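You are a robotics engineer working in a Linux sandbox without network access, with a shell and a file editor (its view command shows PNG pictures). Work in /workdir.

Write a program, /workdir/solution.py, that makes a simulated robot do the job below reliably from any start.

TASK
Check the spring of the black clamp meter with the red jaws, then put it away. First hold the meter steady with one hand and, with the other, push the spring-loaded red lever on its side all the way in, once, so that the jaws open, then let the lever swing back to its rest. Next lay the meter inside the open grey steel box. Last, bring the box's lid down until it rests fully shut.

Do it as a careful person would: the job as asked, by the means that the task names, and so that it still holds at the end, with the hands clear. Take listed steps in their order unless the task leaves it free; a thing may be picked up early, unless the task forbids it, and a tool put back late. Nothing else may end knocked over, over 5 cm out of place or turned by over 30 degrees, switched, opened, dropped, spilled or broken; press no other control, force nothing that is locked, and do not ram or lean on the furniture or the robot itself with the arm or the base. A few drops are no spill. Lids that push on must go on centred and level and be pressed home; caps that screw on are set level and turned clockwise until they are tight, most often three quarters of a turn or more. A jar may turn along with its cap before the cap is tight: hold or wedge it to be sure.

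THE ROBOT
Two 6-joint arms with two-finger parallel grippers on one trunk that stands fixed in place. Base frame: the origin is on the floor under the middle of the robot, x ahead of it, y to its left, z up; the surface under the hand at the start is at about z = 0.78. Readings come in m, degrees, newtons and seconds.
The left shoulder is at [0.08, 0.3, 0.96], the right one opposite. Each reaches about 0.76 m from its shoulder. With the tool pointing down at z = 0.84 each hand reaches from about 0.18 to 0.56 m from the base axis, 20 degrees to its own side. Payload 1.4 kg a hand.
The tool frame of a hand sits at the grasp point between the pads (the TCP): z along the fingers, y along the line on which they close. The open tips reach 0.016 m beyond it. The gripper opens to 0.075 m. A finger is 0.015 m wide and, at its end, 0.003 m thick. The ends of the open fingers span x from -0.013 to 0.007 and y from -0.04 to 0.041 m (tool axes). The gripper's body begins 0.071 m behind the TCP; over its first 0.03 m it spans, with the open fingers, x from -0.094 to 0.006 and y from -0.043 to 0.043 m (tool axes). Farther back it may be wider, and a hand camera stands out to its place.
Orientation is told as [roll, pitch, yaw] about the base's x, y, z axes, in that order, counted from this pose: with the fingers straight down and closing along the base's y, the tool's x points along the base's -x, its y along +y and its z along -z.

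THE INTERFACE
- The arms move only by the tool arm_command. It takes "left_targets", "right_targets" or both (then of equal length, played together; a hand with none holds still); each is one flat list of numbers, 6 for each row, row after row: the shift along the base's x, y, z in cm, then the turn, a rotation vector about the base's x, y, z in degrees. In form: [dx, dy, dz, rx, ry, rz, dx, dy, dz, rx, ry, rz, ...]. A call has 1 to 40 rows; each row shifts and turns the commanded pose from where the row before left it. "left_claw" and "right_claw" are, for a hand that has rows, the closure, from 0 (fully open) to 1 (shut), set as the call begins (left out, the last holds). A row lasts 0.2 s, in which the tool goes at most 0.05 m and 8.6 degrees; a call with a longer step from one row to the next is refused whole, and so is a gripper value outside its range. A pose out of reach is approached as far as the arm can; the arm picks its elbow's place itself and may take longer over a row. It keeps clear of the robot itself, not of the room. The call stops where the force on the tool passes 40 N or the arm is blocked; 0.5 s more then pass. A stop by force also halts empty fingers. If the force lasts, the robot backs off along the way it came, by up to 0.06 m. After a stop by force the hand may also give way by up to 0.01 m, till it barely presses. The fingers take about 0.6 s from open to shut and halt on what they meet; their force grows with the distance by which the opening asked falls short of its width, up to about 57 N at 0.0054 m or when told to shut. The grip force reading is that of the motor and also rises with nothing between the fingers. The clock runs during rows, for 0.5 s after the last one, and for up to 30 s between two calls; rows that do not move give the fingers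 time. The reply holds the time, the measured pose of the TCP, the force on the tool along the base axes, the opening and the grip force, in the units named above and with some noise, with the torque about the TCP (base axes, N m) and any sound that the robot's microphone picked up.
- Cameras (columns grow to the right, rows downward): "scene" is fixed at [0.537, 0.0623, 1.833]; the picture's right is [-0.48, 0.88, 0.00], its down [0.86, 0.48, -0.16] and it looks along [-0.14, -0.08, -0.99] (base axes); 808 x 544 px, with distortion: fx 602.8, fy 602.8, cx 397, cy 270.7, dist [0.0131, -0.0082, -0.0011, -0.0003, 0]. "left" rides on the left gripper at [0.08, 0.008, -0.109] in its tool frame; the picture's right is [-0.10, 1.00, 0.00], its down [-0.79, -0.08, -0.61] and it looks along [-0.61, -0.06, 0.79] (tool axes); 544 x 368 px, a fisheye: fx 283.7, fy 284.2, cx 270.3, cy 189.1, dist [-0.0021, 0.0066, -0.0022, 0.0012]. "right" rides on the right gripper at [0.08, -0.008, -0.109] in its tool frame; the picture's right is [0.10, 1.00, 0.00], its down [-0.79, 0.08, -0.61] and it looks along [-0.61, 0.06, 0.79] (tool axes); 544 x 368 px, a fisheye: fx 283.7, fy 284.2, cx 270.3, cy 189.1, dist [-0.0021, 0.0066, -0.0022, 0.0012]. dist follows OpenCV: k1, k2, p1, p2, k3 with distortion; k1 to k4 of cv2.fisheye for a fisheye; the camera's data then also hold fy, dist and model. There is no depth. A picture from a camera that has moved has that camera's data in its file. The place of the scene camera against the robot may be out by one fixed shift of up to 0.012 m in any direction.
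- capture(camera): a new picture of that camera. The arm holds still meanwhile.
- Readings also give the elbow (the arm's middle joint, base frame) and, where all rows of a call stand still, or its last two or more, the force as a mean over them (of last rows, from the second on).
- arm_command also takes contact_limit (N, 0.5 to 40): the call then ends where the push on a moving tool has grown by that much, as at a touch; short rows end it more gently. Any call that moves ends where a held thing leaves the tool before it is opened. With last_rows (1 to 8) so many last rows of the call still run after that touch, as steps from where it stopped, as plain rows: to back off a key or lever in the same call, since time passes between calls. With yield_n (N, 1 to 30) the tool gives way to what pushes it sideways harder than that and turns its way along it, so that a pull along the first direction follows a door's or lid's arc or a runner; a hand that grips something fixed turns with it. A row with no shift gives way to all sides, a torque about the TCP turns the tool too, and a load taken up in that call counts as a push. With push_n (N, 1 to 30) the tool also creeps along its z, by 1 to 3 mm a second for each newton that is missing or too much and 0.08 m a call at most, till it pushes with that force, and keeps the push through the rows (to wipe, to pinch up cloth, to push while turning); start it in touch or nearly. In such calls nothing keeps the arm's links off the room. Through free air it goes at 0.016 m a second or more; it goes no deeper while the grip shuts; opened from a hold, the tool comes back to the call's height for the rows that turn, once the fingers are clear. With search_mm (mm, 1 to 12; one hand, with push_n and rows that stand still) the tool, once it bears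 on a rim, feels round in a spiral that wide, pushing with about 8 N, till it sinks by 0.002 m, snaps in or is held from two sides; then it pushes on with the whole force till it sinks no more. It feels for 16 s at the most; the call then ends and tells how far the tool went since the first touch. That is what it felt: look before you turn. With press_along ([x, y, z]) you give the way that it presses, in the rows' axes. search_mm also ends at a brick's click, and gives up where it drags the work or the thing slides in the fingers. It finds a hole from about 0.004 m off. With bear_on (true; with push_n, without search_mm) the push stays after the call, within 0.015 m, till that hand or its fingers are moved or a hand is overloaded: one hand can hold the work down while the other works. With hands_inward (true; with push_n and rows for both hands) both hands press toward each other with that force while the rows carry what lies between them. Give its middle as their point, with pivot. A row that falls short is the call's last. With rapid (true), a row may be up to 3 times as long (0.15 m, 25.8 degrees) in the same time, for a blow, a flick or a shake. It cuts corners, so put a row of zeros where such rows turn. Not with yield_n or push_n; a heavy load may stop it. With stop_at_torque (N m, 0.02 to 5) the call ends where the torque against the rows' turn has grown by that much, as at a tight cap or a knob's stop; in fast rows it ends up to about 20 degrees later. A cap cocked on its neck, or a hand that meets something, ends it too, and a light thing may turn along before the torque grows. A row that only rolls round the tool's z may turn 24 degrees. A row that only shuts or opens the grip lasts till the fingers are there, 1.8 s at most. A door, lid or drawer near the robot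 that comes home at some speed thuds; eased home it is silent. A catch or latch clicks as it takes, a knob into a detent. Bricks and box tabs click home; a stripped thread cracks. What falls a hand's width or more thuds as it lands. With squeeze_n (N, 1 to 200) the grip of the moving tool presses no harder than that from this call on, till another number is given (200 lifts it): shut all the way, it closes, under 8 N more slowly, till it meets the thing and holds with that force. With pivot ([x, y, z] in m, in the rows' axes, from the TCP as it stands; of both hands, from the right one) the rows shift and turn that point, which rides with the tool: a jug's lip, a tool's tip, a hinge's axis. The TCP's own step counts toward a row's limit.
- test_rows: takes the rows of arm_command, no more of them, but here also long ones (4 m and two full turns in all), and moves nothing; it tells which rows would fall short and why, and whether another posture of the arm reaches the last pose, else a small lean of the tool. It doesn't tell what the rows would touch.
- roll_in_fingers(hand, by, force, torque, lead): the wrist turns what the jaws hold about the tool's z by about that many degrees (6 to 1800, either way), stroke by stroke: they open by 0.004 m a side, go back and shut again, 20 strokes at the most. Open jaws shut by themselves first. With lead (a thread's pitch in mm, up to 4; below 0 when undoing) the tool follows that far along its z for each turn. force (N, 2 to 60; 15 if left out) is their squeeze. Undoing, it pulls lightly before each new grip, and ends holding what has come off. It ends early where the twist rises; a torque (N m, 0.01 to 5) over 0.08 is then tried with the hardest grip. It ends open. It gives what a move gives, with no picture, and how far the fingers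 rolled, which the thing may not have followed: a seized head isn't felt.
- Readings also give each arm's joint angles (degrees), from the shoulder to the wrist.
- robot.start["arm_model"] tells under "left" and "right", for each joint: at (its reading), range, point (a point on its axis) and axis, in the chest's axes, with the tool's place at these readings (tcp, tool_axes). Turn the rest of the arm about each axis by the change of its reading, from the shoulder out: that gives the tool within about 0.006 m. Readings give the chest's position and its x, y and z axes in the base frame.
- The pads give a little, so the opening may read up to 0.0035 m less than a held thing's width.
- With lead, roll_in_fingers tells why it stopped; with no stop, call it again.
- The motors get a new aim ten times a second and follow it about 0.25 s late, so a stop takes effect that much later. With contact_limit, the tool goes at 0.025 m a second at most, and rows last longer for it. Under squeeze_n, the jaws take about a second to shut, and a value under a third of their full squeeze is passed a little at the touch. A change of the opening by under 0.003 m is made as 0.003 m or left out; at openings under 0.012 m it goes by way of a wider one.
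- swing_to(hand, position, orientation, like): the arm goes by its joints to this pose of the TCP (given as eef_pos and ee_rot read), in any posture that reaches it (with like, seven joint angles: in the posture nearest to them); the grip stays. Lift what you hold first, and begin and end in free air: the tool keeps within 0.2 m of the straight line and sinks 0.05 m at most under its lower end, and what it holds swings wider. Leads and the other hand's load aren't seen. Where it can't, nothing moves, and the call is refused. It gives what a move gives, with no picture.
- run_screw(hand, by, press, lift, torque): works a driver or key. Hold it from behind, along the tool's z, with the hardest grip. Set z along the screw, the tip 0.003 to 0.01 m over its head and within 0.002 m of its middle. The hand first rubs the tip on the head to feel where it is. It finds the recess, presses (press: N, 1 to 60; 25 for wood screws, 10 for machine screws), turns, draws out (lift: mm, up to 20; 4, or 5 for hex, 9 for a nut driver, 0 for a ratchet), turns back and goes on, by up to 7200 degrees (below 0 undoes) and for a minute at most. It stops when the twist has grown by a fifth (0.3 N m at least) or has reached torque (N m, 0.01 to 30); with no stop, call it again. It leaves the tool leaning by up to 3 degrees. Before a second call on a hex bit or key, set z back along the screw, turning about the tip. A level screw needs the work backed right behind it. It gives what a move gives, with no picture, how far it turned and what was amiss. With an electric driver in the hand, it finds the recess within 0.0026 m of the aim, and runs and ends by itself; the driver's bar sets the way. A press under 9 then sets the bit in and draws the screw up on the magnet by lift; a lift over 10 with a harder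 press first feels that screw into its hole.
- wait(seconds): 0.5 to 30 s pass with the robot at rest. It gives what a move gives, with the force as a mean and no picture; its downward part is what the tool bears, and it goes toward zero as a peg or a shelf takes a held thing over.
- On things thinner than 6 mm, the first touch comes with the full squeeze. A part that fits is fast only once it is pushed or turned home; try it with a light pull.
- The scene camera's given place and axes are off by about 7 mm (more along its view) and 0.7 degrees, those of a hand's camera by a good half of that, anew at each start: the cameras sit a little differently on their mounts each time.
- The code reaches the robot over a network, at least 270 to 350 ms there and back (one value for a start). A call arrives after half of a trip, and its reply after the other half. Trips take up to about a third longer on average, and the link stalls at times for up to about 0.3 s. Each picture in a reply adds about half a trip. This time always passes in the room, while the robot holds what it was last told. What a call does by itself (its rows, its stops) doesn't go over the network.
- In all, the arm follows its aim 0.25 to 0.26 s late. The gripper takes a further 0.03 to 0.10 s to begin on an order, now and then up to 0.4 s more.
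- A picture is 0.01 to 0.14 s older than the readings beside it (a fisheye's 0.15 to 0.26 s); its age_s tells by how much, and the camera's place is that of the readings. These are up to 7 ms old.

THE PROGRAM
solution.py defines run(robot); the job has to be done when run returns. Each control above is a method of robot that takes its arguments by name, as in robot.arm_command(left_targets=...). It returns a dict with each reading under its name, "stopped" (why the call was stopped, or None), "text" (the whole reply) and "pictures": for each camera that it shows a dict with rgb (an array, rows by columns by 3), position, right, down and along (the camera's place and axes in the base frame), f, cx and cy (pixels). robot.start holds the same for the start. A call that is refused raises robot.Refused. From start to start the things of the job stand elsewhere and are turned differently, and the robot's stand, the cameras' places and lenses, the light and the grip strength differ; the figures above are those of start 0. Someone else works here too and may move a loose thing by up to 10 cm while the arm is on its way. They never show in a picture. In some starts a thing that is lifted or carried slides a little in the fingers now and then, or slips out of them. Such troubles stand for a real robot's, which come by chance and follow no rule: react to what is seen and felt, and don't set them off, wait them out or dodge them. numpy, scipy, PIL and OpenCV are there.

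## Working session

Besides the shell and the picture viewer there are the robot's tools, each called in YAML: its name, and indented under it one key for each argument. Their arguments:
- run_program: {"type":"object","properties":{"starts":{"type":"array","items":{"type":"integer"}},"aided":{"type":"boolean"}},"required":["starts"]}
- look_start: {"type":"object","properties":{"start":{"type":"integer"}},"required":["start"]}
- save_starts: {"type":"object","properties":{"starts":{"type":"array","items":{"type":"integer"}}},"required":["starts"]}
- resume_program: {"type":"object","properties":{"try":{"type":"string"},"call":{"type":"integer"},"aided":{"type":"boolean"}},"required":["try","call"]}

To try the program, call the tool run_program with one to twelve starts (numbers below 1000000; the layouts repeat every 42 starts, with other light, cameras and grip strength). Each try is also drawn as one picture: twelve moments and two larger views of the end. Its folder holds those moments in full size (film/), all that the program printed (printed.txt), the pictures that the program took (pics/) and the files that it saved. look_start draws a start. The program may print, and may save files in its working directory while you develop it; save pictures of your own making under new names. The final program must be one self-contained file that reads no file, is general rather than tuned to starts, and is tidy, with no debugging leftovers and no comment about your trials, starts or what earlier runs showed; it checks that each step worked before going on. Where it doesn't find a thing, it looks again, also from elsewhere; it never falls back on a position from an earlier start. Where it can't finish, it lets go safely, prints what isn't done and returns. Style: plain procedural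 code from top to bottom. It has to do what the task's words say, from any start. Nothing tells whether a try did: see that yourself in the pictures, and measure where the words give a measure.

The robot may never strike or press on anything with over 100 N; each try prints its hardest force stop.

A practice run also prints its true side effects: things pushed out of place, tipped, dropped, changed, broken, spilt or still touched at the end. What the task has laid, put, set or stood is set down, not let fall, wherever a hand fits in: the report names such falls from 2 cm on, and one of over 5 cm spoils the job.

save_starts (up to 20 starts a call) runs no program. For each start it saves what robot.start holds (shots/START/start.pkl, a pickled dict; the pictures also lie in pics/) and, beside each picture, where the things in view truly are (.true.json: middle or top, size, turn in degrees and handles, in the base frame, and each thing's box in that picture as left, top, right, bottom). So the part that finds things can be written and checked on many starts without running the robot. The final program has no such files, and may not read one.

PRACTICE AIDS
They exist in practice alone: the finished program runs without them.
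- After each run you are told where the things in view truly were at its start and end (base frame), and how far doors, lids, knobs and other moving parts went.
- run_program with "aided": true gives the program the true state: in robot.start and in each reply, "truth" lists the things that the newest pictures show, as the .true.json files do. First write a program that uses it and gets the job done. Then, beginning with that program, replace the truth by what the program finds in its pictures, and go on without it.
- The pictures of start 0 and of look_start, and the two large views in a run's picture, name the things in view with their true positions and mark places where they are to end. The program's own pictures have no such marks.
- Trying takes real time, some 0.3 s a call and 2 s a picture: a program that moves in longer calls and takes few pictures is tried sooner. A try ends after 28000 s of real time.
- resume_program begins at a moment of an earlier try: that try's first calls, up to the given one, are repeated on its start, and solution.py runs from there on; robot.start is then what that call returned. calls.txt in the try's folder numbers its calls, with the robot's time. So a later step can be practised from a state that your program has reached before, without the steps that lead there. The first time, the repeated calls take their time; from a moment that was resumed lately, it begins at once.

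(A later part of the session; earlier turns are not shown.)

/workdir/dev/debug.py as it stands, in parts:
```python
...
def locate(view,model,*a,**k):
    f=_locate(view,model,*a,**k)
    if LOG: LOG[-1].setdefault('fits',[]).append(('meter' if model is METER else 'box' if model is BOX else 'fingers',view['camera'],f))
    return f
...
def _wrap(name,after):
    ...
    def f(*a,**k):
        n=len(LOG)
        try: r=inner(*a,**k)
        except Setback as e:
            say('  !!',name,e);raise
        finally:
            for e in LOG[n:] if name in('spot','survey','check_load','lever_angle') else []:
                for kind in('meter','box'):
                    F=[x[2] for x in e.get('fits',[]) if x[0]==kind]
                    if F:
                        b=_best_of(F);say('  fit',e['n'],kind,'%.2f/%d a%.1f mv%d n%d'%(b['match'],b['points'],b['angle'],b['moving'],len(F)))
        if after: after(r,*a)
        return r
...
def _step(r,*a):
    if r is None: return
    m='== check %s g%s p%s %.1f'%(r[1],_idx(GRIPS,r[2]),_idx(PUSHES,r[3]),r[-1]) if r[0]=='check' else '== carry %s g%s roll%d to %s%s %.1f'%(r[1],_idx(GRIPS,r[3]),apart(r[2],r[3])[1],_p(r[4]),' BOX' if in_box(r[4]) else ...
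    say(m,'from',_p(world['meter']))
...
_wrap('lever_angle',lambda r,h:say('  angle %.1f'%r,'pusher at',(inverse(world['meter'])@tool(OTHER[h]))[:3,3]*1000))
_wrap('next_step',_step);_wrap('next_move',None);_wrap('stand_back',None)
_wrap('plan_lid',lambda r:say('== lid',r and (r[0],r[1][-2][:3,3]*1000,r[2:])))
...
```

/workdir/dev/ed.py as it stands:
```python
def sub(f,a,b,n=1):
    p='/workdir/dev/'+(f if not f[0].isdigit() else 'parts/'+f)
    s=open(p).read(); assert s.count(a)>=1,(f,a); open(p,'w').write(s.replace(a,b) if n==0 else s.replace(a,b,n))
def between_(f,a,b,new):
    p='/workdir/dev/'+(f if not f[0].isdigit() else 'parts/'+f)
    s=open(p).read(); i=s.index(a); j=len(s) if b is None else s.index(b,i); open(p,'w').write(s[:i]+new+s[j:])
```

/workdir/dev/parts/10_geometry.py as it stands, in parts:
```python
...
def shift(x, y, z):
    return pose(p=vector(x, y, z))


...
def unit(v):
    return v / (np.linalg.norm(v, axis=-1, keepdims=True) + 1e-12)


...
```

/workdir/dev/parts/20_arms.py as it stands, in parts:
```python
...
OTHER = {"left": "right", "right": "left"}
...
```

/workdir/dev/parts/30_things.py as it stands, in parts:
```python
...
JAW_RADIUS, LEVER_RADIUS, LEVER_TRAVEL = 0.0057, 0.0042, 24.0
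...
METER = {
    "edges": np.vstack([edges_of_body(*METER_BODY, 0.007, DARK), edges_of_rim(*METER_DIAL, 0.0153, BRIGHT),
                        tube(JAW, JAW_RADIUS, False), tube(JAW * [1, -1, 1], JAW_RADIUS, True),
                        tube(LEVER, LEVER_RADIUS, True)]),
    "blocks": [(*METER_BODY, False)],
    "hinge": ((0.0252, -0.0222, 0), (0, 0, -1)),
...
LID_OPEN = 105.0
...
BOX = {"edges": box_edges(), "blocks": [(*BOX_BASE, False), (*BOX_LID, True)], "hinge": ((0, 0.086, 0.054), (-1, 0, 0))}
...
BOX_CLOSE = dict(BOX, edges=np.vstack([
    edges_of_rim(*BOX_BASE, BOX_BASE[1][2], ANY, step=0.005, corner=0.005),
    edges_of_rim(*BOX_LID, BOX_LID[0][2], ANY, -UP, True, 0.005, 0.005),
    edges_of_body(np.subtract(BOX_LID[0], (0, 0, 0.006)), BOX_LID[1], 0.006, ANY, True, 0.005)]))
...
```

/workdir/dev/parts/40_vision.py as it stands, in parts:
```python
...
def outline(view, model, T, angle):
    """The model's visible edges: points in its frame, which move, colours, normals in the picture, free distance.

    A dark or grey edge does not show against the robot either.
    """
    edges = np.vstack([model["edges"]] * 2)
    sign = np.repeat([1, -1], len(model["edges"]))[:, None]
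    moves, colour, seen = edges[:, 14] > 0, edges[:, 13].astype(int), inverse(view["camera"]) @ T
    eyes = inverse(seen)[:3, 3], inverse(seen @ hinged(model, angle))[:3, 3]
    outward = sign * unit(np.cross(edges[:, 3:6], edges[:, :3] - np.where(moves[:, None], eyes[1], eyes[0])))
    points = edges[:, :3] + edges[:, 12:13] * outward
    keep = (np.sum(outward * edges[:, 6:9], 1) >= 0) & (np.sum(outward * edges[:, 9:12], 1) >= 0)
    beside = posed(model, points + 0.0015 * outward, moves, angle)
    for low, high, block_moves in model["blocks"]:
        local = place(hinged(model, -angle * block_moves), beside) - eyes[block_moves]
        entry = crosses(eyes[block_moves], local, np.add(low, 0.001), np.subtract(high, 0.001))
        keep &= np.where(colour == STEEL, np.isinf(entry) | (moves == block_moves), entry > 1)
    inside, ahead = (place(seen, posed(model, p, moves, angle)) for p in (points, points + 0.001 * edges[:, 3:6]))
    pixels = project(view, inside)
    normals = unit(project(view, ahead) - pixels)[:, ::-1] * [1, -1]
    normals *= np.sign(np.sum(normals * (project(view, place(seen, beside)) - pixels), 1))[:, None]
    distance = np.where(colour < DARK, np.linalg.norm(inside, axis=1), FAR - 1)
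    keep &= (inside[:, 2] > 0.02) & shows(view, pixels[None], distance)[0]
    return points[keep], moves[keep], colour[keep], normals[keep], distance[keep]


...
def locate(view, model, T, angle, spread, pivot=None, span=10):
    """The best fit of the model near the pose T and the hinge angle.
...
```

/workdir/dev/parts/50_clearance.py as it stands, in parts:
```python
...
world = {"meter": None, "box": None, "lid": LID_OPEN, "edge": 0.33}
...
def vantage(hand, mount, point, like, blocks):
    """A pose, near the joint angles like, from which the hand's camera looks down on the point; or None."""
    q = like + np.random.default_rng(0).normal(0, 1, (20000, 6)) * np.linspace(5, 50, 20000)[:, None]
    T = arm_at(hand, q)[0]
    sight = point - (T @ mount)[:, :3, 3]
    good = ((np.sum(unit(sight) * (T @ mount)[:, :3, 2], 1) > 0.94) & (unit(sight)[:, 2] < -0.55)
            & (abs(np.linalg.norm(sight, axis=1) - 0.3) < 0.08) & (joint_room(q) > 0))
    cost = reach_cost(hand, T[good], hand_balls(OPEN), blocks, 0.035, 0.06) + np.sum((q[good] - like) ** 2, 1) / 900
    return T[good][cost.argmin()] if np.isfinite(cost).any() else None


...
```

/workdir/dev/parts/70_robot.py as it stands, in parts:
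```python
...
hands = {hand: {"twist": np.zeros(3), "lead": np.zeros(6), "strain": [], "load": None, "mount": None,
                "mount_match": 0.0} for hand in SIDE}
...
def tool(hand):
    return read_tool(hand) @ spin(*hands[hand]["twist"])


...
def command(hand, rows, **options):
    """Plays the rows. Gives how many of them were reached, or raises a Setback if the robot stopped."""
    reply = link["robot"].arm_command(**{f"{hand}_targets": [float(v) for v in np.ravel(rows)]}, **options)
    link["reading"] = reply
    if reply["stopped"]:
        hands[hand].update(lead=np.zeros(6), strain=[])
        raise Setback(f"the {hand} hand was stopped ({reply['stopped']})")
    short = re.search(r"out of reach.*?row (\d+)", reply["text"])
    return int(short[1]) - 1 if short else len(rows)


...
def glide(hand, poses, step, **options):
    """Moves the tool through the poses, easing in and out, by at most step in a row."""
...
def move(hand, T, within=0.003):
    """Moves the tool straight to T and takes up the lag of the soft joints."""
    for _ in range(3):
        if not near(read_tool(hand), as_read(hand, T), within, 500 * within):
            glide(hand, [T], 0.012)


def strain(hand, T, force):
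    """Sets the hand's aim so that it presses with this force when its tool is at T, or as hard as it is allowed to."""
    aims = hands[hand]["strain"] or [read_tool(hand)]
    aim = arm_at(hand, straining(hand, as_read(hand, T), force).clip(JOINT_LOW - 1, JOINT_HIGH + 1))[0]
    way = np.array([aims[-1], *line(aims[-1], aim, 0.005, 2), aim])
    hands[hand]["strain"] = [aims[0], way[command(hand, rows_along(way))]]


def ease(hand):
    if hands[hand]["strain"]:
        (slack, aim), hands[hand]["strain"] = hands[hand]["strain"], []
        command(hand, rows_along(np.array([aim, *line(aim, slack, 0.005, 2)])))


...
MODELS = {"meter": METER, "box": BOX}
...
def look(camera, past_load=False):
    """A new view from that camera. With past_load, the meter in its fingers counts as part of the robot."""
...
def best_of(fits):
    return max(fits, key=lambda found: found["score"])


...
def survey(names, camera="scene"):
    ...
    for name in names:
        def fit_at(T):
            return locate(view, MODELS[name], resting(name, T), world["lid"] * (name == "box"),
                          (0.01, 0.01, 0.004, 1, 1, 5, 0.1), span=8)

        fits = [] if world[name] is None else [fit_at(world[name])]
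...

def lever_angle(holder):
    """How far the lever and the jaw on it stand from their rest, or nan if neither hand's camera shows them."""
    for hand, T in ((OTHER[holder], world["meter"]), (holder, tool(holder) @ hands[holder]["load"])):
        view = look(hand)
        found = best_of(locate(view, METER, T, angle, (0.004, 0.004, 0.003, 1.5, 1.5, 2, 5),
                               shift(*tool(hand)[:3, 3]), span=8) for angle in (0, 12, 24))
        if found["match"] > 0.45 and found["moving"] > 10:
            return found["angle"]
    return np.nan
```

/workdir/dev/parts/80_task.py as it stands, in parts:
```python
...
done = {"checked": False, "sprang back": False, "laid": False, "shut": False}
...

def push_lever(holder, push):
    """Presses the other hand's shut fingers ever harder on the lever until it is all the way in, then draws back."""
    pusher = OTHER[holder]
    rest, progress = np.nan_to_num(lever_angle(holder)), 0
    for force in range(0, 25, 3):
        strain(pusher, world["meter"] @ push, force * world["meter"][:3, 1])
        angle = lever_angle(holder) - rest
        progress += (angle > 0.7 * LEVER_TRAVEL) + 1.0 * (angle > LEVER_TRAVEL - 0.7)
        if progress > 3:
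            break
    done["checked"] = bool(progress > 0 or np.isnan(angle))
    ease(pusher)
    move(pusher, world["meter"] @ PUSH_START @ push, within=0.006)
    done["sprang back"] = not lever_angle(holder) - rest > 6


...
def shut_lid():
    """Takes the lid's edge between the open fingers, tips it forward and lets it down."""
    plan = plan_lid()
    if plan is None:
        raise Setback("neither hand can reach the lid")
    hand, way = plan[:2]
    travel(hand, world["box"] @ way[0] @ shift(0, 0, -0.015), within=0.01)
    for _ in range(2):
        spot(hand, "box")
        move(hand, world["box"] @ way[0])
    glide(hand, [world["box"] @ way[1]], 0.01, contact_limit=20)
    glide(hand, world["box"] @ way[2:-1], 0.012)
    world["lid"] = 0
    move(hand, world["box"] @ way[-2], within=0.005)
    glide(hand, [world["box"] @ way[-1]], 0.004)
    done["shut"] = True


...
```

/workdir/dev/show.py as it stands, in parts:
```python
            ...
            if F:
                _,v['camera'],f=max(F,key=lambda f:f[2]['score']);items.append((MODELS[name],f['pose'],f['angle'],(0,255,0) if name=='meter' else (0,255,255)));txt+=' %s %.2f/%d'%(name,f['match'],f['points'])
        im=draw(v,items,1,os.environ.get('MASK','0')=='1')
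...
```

View /workdir/view/c1.png

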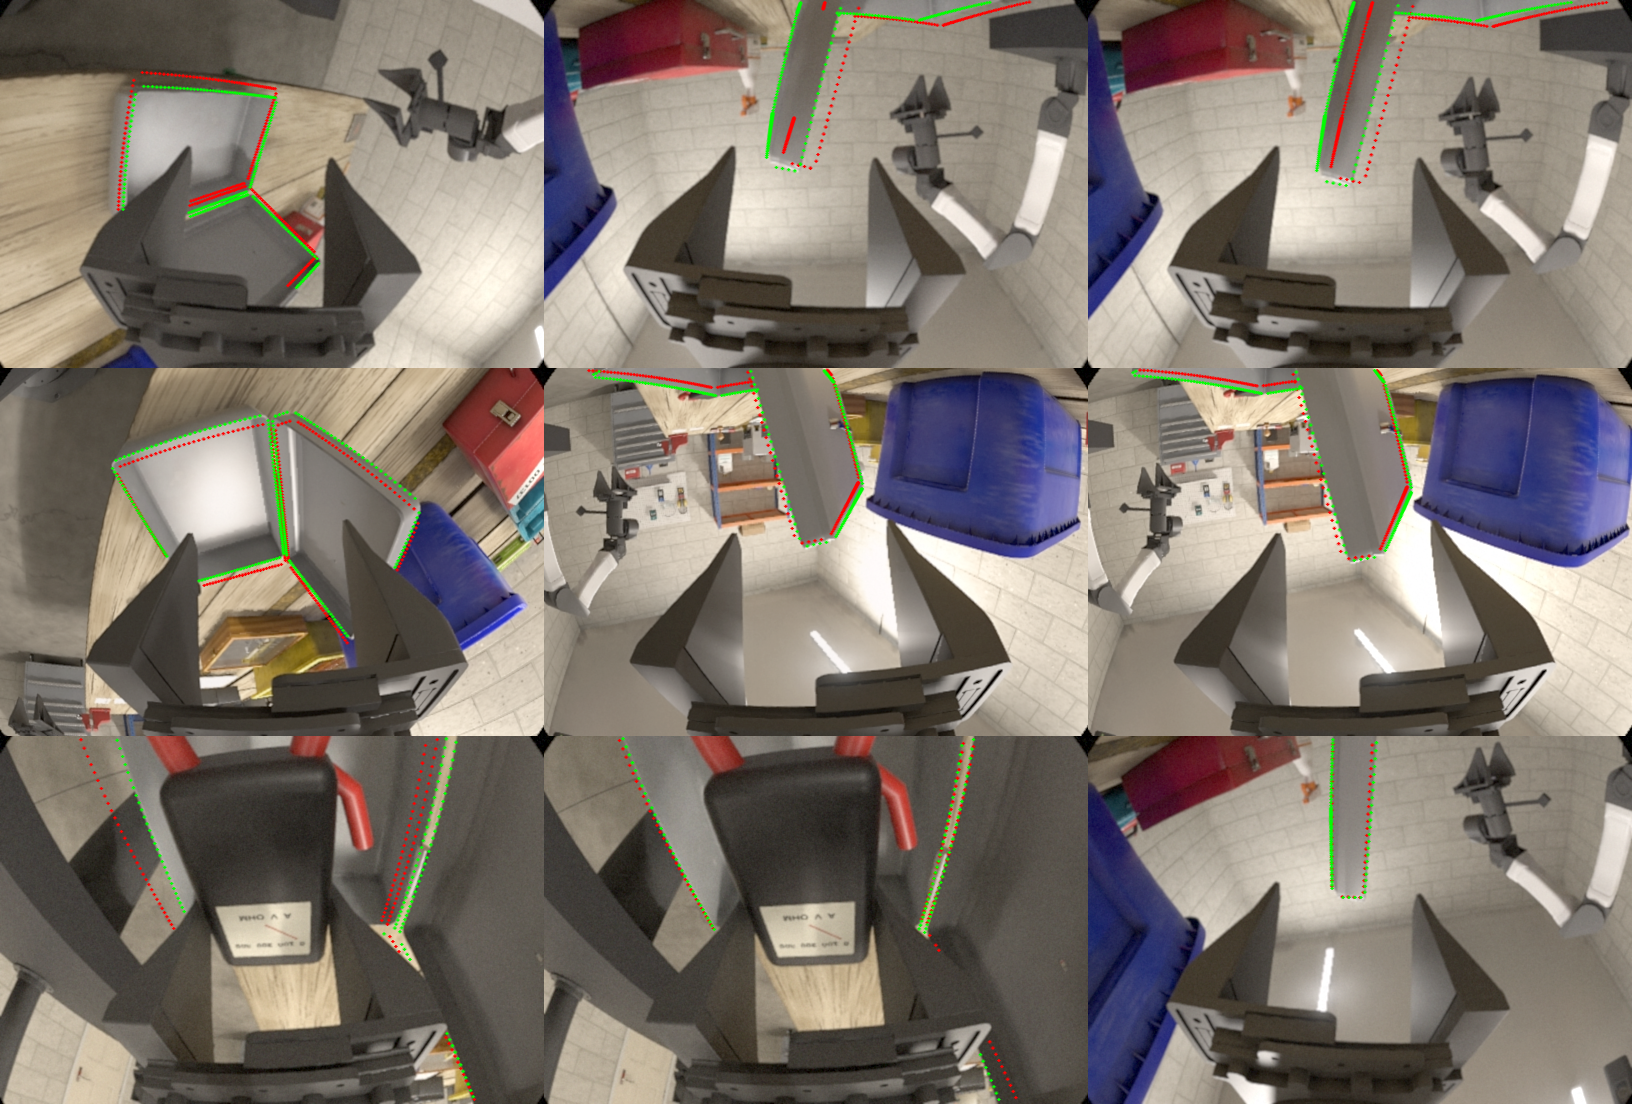

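```bash
cd /workdir/dev; python - <<'E'
from ed import *
sub('40_vision.py','''    outward = sign * unit(np.cross(edges[:, 3:6], edges[:, :3] - np.where(moves[:, None], eyes[1], eyes[0])))
    points = edges[:, :3] + edges[:, 12:13] * outward
    keep = (np.sum(outward * edges[:, 6:9], 1) >= 0) & (np.sum(outward * edges[:, 9:12], 1) >= 0)
''','''    across = np.cross(edges[:, 3:6], unit(edges[:, :3] - np.where(moves[:, None], eyes[1], eyes[0])))
    outward = sign * unit(across)
    points = edges[:, :3] + edges[:, 12:13] * outward
    keep = (np.sum(outward * edges[:, 6:9], 1) >= 0) & (np.sum(outward * edges[:, 9:12], 1) >= 0)
    keep &= np.linalg.norm(across, axis=1) > 0.3
''')
sub('50_clearance.py','''> 0.94) & (unit(sight)[:, 2] < -0.55)
            & (abs(np.linalg.norm(sight, axis=1) - 0.3) < 0.08)''','''> 0.9) & (unit(sight)[:, 2] < -0.55)
            & (abs(np.linalg.norm(sight, axis=1) - 0.33) < 0.1)''')
sub('70_robot.py','''    def fit_at(T):
        return locate(view, MODELS[name], T, world["lid"] * (name == "box"), (0.008, 0.008, 0.006, 3, 3, 4, 0.1),
                      shift(*tool(hand)[:3, 3]), span=12)
''','''    model, angle = (METER, 0) if name == "meter" else (BOX_CLOSE, world["lid"])

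    def fit_at(T):
        return locate(view, model, T, angle, (0.008, 0.008, 0.006, 3, 3, 4, 0.1), shift(*tool(hand)[:3, 3]), span=12)
''')
between_('70_robot.py','def lever_angle',None,'''def lever_angle(holder):
    """How far the lever and the jaw on it stand from their rest, by the camera that shows them best; else nan."""
    fits, held = [], tool(holder) @ hands[holder]["load"]
    for camera, T in ((OTHER[holder], world["meter"]), (holder, held), ("scene", held)):
        view = look(camera)
        fits.append(best_of(locate(view, METER, T, angle, (0.004, 0.004, 0.003, 1.5, 1.5, 2, 5), span=8)
                            for angle in (0, 12, 24)))
    found = max(fits, key=lambda found: found["moving"] * found["match"])
    return found["angle"] if found["moving"] > 8 and found["match"] > 0.45 else np.nan


def lid_angle(hand):
    """How far the lid stands open, as the hand beside it sees it."""
    view = look(hand)
    return best_of(locate(view, BOX_CLOSE, world["box"], angle, (0.005, 0.005, 0.005, 2, 2, 2, 3),
                          shift(*tool(hand)[:3, 3]), span=12) for angle in (0, 8, 16, LID_OPEN))["angle"]
''')
between_('80_task.py','def push_lever','    ease(pusher)','''def push_lever(holder, push):
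    """Presses the other hand's shut fingers ever harder on the lever until it is all the way in, then draws back."""
    pusher = OTHER[holder]
    rest, angles = np.nan_to_num(lever_angle(holder)), []
    for force in (0, 8, 12, 16, 20, 24):
        strain(pusher, world["meter"] @ push, force * world["meter"][:3, 1])
        if force > 10:
            angles.append(lever_angle(holder) - rest)
    done["checked"] = bool(np.isnan(angles[-1]) or np.nanmax(angles) > 0.75 * LEVER_TRAVEL)
''')
sub('80_task.py','''    world["lid"] = 0
    move(hand, world["box"] @ way[-2], within=0.005)
    glide(hand, [world["box"] @ way[-1]], 0.004)
    done["shut"] = True
''','''    world["lid"] = 0
    glide(hand, [(world["box"] @ (way[-1] - way[-2]))[:3, 3:].T @ np.zeros((3, 4)) + shift(*(world["box"] @ (way[-1] - way[-2]))[:3, 3]) @ tool(hand)], 0.004)
    done["shut"] = lid_angle(hand) < 4
''')
sub('80_task.py','(world["box"] @ (way[-1] - way[-2]))[:3, 3:].T @ np.zeros((3, 4)) + ','')
sub('debug.py',"'meter' if model is METER else 'box' if model is BOX else 'fingers'","'meter' if model is METER else 'box' if model is BOX or model is BOX_CLOSE else 'fingers'")
sub('debug.py',"'check_load','lever_angle')","'check_load','lever_angle','lid_angle')")
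sub('debug.py',"_wrap('next_step'","_wrap('lid_angle',None);_wrap('next_step'")
sub('show.py',"items.append((MODELS[name],","items.append((BOX_CLOSE if name=='box' and e['kw']['camera']!='scene' else MODELS[name],")
E
python t5.py | tail -8; python build.py debug.py
```

```text
32 meter [91, -45, -53, -45, -8, -46] 0.88 160 [10.3 -6.3 -3.   0.2] box [101, -2, 16, 1, -32, -46] 0.85 184 [12.7 -8.9  2.1 -0.1] 2.0s
33 meter [116, -42, 24, -35, 19, -9] 0.92 189 [ 5.1 13.4  3.1 -0.3] box [114, -2, -4, -1, -44, 77] 0.83 216 [ 9.  10.3 -3.6 -0.4] 2.1s
34 meter [109, -30, 0, -42, 1, -45] 0.83 209 [  1.9 -10.5   0.8  -0.5] box [127, 103, -56, -13, -27, -5] 0.86 232 [  3.  -12.6  -2.3   0. ] 2.2s
35 meter [112, -31, 17, -37, 25, -4] 0.89 192 [-13.1  11.7   0.2  -0.3] box [97, -7, 4, -4, 66, 25] 0.80 197 [-11.    6.5   1.6  -0.6] 2.0s
36 meter [100, -38, -33, -58, -17, -39] 0.99 146 [-14.2  -5.9  -1.1  -0.6] box [105, 4, -4, 91, -47, -48] 0.77 224 [-11.7 -12.5   4.2  -0.5] 2.1s
37 meter [138, -36, 5, -41, -40, -46] 0.97 210 [14.1  1.9 -3.2  0.5] box [134, 104, -23, -11, -2, -48] 0.90 226 [ 7.8  6.1  5.1 -0.1] 2.2s
38 meter [-41, -48, -48, -48, -29, -42] 0.11 154 [216.6 769.6   3.2  77.6] box [134, -27, -48, -5, -3, -50] 0.88 232 [-5.2 13.7 -2.6  0.5] 2.1s
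39 meter [-37, -39, -47, -47, -36, -49] 0.13 215 [ 251.3  724.6    3.1 -163.6] box [105, 16, -37, 0, 2, 2] 0.78 225 [  9.8 -13.2   9.6   0.1] 2.1s
```

run_program:
  starts: [10,0,3]
  aided: true

```text
start 10: the program ran to its end; ended at 256 s after 119 calls; force stops 0; side effects: none; picture: runs/017_start10/film.png
truly, at the start (base frame, m): clamp meter middle [0.436, -0.093, 0.795], turned 135.0 degrees; clamp meter jaw lever middle [0.422, -0.042, 0.795], turned to -0.0 degrees (shut 0.0, open 24.0); cash box top [0.394, 0.249, 0.784], turned -91.0 degrees; cash box lid middle [0.524, 0.247, 0.914], turned to 105.0 degrees (shut 0.0, open 105.0); cash box middle [0.394, 0.249, 0.806], turned -91.0 degrees; bit case latch middle [0.642, -0.411, 0.825], turned to -0.0 degrees (shut 0.0, open 100.0); inner red case latch middle [0.691, 0.426, 0.864], turned to 0.0 degrees (shut 0.0, open 110.0); bit case lid middle [0.764, -0.397, 0.835], turned to -0.0 degrees (shut 0.0, open 100.0); wooden bit case middle [0.76, -0.398, 0.804], turned -83.0 degrees; grinding point middle [0.813, -0.28, 0.813], turned -84.0 degrees; grinding point middle [0.815, -0.298, 0.813], turned -83.0 degrees; grinding point middle [0.818, -0.316, 0.813], turned -83.0 degrees; grinding point middle [0.82, -0.334, 0.813], turned -83.0 degrees; grinding point middle [0.826, -0.389, 0.813], turned -83.0 degrees; grinding point middle [0.828, -0.407, 0.813], turned -83.0 degrees
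truly, at the end (base frame, m): clamp meter middle [0.397, 0.238, 0.799], turned 89.0 degrees; clamp meter jaw lever middle [0.424, 0.284, 0.799], turned to -0.0 degrees (shut 0.0, open 24.0); cash box lid middle [0.392, 0.249, 0.856], turned to -0.0 degrees (shut 0.0, open 105.0); cash box middle [0.394, 0.249, 0.806], turned -91.0 degrees; bit case latch middle [0.642, -0.411, 0.825], turned to -0.0 degrees (shut 0.0, open 100.0)
truly, parts that move: clamp meter jaw lever turns from 0 (shut) to 24 (open) degrees: -0 at the start, -0 to 21.6 on the way, -0 at the end; cash box lid turns from 0 (shut) to 105 (open) degrees: 105 at the start, -0 to 105 on the way, -0 at the end; bit case latch turns from 0 (shut) to 100 (open) degrees: -0 at the start, -0 to -0 on the way, -0 at the end; inner red case latch turns from 0 (shut) to 110 (open) degrees: 0 at the start, 0 to 0 on the way, 0 at the end; bit case lid turns from 0 (shut) to 100 (open) degrees: -0 at the start, -0 to -0 on the way, -0 at the end; carton end flap turns from -70 (shut) to 40 (open) degrees: -0.1 at the start, -0.1 to -0.1 on the way, -0.1 at the end; carton bottom flap turns from -100 (shut) to 30 (open) degrees: 0.1 at the start, 0.1 to 0.1 on the way, 0.1 at the end; carton top flap turns from -60 (shut) to 65 (open) degrees: 0 at the start, 0 to 0 on the way, 0 at the end
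{'checked': True, 'sprang back': True, 'laid': True, 'shut': np.True_}

start 0: the program ran to its end; ended at 595 s after 276 calls; force stops 0; side effects: none; picture: runs/017_start0/film.png
truly, at the start (base frame, m): clamp meter middle [0.496, -0.248, 0.795], turned 83.0 degrees; clamp meter jaw lever middle [0.527, -0.206, 0.795], turned to -0.0 degrees (shut 0.0, open 24.0); cash box top [0.568, 0.152, 0.784], turned 89.0 degrees; cash box lid middle [0.438, 0.155, 0.914], turned to 105.0 degrees (shut 0.0, open 105.0); cash box middle [0.568, 0.152, 0.806], turned 89.0 degrees; bit case latch middle [0.692, -0.411, 0.825], turned to -0.0 degrees (shut 0.0, open 100.0); bit case lid middle [0.814, -0.397, 0.835], turned to -0.0 degrees (shut 0.0, open 100.0); wooden bit case middle [0.81, -0.398, 0.804], turned -83.0 degrees
truly, at the end (base frame, m): clamp meter middle [0.419, -0.076, 0.795], turned 120.0 degrees; clamp meter jaw lever middle [0.418, -0.023, 0.795], turned to -0.0 degrees (shut 0.0, open 24.0); cash box top [0.568, 0.152, 0.784], turned 89.0 degrees; cash box lid middle [0.438, 0.155, 0.914], turned to 105.0 degrees (shut 0.0, open 105.0); cash box middle [0.568, 0.152, 0.806], turned 89.0 degrees; bit case latch middle [0.692, -0.411, 0.825], turned to -0.0 degrees (shut 0.0, open 100.0); grinding point middle [0.863, -0.28, 0.813], turned -84.0 degrees; grinding point middle [0.865, -0.298, 0.813], turned -83.0 degrees
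truly, parts that move: clamp meter jaw lever turns from 0 (shut) to 24 (open) degrees: -0 at the start, -0 to 20.7 on the way, -0 at the end; cash box lid turns from 0 (shut) to 105 (open) degrees: 105 at the start, 105 to 105 on the way, 105 at the end; bit case latch turns from 0 (shut) to 100 (open) degrees: -0 at the start, -0 to -0 on the way, -0 at the end; bit case lid turns from 0 (shut) to 100 (open) degrees: -0 at the start, -0 to -0 on the way, -0 at the end; left blue parts box latch turns from 0 (shut) to 100 (open) degrees: -0 at the start, -0 to -0 on the way, -0 at the end; inner red case latch turns from 0 (shut) to 110 (open) degrees: 0 at the start, 0 to 0 on the way, 0 at the end
Setback: the meter is not where it was
Setback: the left hand has no free way
Setback: the left hand has no free way
Setback: the left hand has no free way
Setback: the left hand has no free way
Setback: the left hand has no free way
Setback: the left hand has no free way
Setback: the left hand has no free way
Setback: the left hand has no free way
{'checked': True, 'sprang back': True, 'laid': False, 'shut': False}

start 3: the program ran to its end; ended at 892 s after 463 calls; force stops 0; side effects: clamp meter is still touched; clamp meter jaw is still touched; picture: runs/017_start3/film.png
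truly, at the start (base frame, m): clamp meter middle [0.543, -0.211, 0.795], turned -119.0 degrees; clamp meter jaw lever middle [0.498, -0.238, 0.795], turned to -0.0 degrees (shut 0.0, open 24.0); cash box top [0.533, 0.058, 0.784], turned -50.0 degrees; cash box lid middle [0.632, 0.142, 0.914], turned to 105.0 degrees (shut 0.0, open 105.0); cash box middle [0.533, 0.058, 0.806], turned -50.0 degrees; bit case latch middle [0.742, -0.411, 0.825], turned to -0.0 degrees (shut 0.0, open 100.0); inner red case latch middle [0.791, 0.426, 0.864], turned to 0.0 degrees (shut 0.0, open 110.0)
truly, at the end (base frame, m): clamp meter middle [0.476, -0.254, 0.795], turned -161.0 degrees; clamp meter jaw lever middle [0.424, -0.244, 0.795], turned to -0.0 degrees (shut 0.0, open 24.0); cash box top [0.533, 0.058, 0.784], turned -50.0 degrees; cash box lid middle [0.632, 0.142, 0.914], turned to 105.0 degrees (shut 0.0, open 105.0); cash box middle [0.533, 0.058, 0.806], turned -50.0 degrees; bit case latch middle [0.742, -0.411, 0.825], turned to -0.0 degrees (shut 0.0, open 100.0); wooden bit case middle [0.86, -0.398, 0.804], turned -83.0 degrees; bit case lid middle [0.864, -0.397, 0.835], turned to -0.0 degrees (shut 0.0, open 100.0)
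truly, parts that move: clamp meter jaw lever turns from 0 (shut) to 24 (open) degrees: -0 at the start, -0 to 20.1 on the way, -0 at the end; cash box lid turns from 0 (shut) to 105 (open) degrees: 105 at the start, 105 to 105 on the way, 105 at the end; bit case latch turns from 0 (shut) to 100 (open) degrees: -0 at the start, -0 to -0 on the way, -0 at the end; inner red case latch turns from 0 (shut) to 110 (open) degrees: 0 at the start, 0 to 0 on the way, 0 at the end; bit case lid turns from 0 (shut) to 100 (open) degrees: -0 at the start, -0 to -0 on the way, -0 at the end
Setback: the meter is not where it was
Setback: the lever did not go in
Setback: the left hand was stopped (stopped in row 7 (left hand): the arm was blocked; the commanded pose is now the measured one)
Setback: the lever did not go in
Setback: the left hand was stopped (stopped in row 7 (left hand): the arm was blocked; the commanded pose is now the measured one)
Setback: the lever did not go in
Setback: the lever did not go in
Setback: the lever did not go in
Setback: the left hand was stopped (stopped in row 7 (left hand): the arm was blocked; the commanded pose is now the measured one)
{'checked': False, 'sprang back': True, 'laid': False, 'shut': False}
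```

```bash
cd /workdir/dev; cat > lev.py <<'E'
"""lev.py RUN [k]: the k-th lever push of a run"""
import sys,glob,re
for d in sorted(glob.glob(f'/workdir/runs/{sys.argv[1]}*')):
    T=open(d+'/trace.txt').read().split('\n');k=int(sys.argv[2]) if len(sys.argv)>2 else 0
    I=[i for i,l in enumerate(T) if l.startswith('== check')]
    J=[i for i in I if any(l.startswith('  angle') for l in T[i:([j for j in I if j>i]+[len(T)])[0]])]
    if len(J)<=k: continue
    i=J[k];print(d[14:],T[i]);end=([j for j in range(i+1,len(T)) if T[j].startswith('==')]+[len(T)])[0]
    A=[j for j in range(i,end) if T[j].startswith('  angle')];fits=[];last='';cap=''
    for l in T[A[0]-8:A[-1]+1]:
        if ' cap ' in l: cap=l.split('lever ')[1].split(' B ')[0].replace('lid 105.0 ','');n=l.split()[0]
        elif l.startswith('  fit'): fits.append(' '.join(l.split()[3:6]))
        elif l.startswith('  angle'): print(' ',n,last,'| true',cap,'|',' ; '.join(fits[-3:]),'|',l.split('at')[1]);fits=[];last=''
        elif re.match(r'\d+ t',l): last='F'+l.split('F')[1].split('gap')[0]+('REFUSED' if 'out of reach' in l else '')+('thud' if 'thud' in l else '')
E
python lev.py 017; grep "^==\|!!" ../runs/017_start0/trace.txt | head -12
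```

```text
017_start0 == check left g[13] p[21] 9.6 from (473 -79 795 y16)
  57  | true -0.0 M (474 -79 795 y16) 0 | 0.78/144 a0.3 mv21 ; 0.93/132 a-0.0 mv24 ; 0.95/133 a-0.1 mv66 |  [-11.8 -69.2   5.9]
  63 F [ -2.2 -10.    0.5]  | true 20.1 M (473 -74 795 y18) 0 | 0.88/74 a24.0 mv0 ; 0.90/107 a23.8 mv3 ; 0.87/85 a14.2 mv25 |  [-23.3 -32.7   2.3]
  67 F [ -0.7 -10.    0.7]  | true 19.6 M (471 -69 795 y19) 0 | 0.56/72 a0.0 mv0 ; 0.90/107 a23.2 mv3 ; 0.95/82 a20.0 mv30 |  [-23.  -26.7   2.5]
  71 F [ -2.3 -12.7   1.4]  | true 19.4 M (469 -63 795 y20) 0 | 0.15/59 a24.0 mv0 ; 0.90/106 a24.1 mv2 ; 0.96/93 a19.0 mv34 |  [-23.  -24.2   2.7]
  75 F [  0.2 -12.3  -0.1]  | true 19.7 M (468 -54 796 y21) 2 | 0.07/69 a24.0 mv0 ; 0.91/103 a0.9 mv2 ; 0.83/94 a13.6 mv26 |  [-21.4 -10.4   3.3]
  79 F [-7.1 -1.3  1.8]  | true -0.0 M (471 -57 797 y19) 3 | 0.53/139 a0.6 mv7 ; 0.91/132 a0.4 mv24 ; 0.93/146 a0.2 mv69 |  [-15.7 -64.2   4.4]
017_start10 == check left g[10] p[7] 5.4 from (368 -104 795 y-121)
  51  | true -0.0 M (386 -112 795 y-119) 0 | 0.72/155 a1.7 mv42 ; 0.82/121 a-0.3 mv14 ; 0.96/108 a-1.5 mv53 |  [  1.4 -67.    3.4]
  57 F [-5.9  5.5 -0.7]  | true 17.2 M (391 -115 795 y-117) 0 | 0.71/135 a13.6 mv29 ; 0.90/92 a23.9 mv0 ; 0.89/72 a19.3 mv16 |  [ -3.  -34.8   3.7]
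  61 F [-7.9  5.4 -2.5]  | true 17.7 M (395 -117 795 y-116) 0 | 0.68/135 a12.7 mv30 ; 0.90/90 a0.0 mv0 ; 0.80/80 a13.1 mv19 |  [ -2.1 -30.1   4. ]
  65 F [-8.8  5.  -6.1]  | true 20.8 M (399 -120 796 y-115) 1 | 0.62/128 a17.5 mv22 ; 0.90/89 a12.0 mv0 ; 0.98/78 a20.6 mv22 |  [ -1.5 -22.9   5.4]
  69 F [-7.5  4.4 -3.5]  | true 21.6 M (406 -126 799 y-114) 3 | 0.02/126 a24.0 mv0 ; 0.91/88 a0.0 mv0 ; 0.99/73 a20.3 mv22 |  [  2.1 -13.3   7.6]
  73 F [1.1 0.5 1.2]  | true -0.0 M (400 -123 797 y-118) 3 | 0.38/149 a5.5 mv15 ; 0.82/120 a2.6 mv15 ; 0.99/105 a-1.6 mv54 |  [ -0.3 -64.9   2.5]
017_start3 == check right g[4] p[31] 12.6 from (466 -251 795 y-166)
  55  | true -0.0 M (465 -249 795 y-166) 0 | 0.88/107 a0.8 mv13 ; 0.92/122 a0.3 mv17 ; 0.73/63 a-0.4 mv46 |  [ -0.1 -72.1  12.8]
  61 F [-1.1  9.5  1.4]  | true -0.0 M (466 -252 795 y-165) 0 | 0.96/50 a0.3 mv5 ; 0.89/107 a1.5 mv7 ; 0.00/0 a0.0 mv0 |  [ -6.  -40.2  21.1]
  65 F [-2.  11.5  0.3]  | true -0.0 M (467 -259 795 y-165) 0 | 0.83/53 a2.3 mv8 ; 0.93/108 a0.3 mv9 ; 0.00/0 a0.0 mv0 |  [ -1.5 -33.3  25. ]
  69 F [-2.8  4.2 -0.6]  | true -0.0 M (467 -262 795 y-166) 0 | 0.90/170 a0.3 mv61 ; 0.76/33 a0.0 mv0 ; 0.00/3 a12.0 mv0 |  [42.2 21.1 69.4]
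  73 F [-0.2  3.4 -3.5]  | true -0.0 M (467 -262 795 y-166) 0 | 0.89/172 a0.3 mv58 ; 0.66/84 a24.0 mv0 ; 0.00/2 a12.0 mv0 |  [45.  23.7 70.6]
  78 F [ 2.  -5.  -3.2]  | true -0.0 M (467 -260 795 y-167) 0 | 0.78/129 a2.0 mv26 ; 0.93/121 a0.2 mv17 ; 0.79/71 a0.3 mv56 |  [ -1.  -77.8  10.7]
== carry right g[19] roll0 to (472 -75 795 y15) 8.4 from (494 -245 795 y83)
  !! spot the meter is not where it was
  !! next_move the meter is not where it was
== carry right g[19] roll0 to (472 -75 795 y15) 8.7 from (557 -308 795 y97)
== check left g[13] p[21] 9.6 from (473 -79 795 y16)
== carry left g[15] roll6 to (582 152 799 y-82) BOX 3.8 from (475 -71 795 y18)
  !! next_move the left hand has no free way
== carry left g[15] roll6 to (582 153 802 y-92) BOX 4.1 from (477 -72 795 y18)
  !! next_move the left hand has no free way
== carry left g[15] roll6 to (582 152 802 y-92) BOX 4.2 from (478 -75 795 y18)
  !! next_move the left hand has no free way
== carry left g[15] roll6 to (582 152 802 y-92) BOX 4.4 from (477 -79 795 y18)
```

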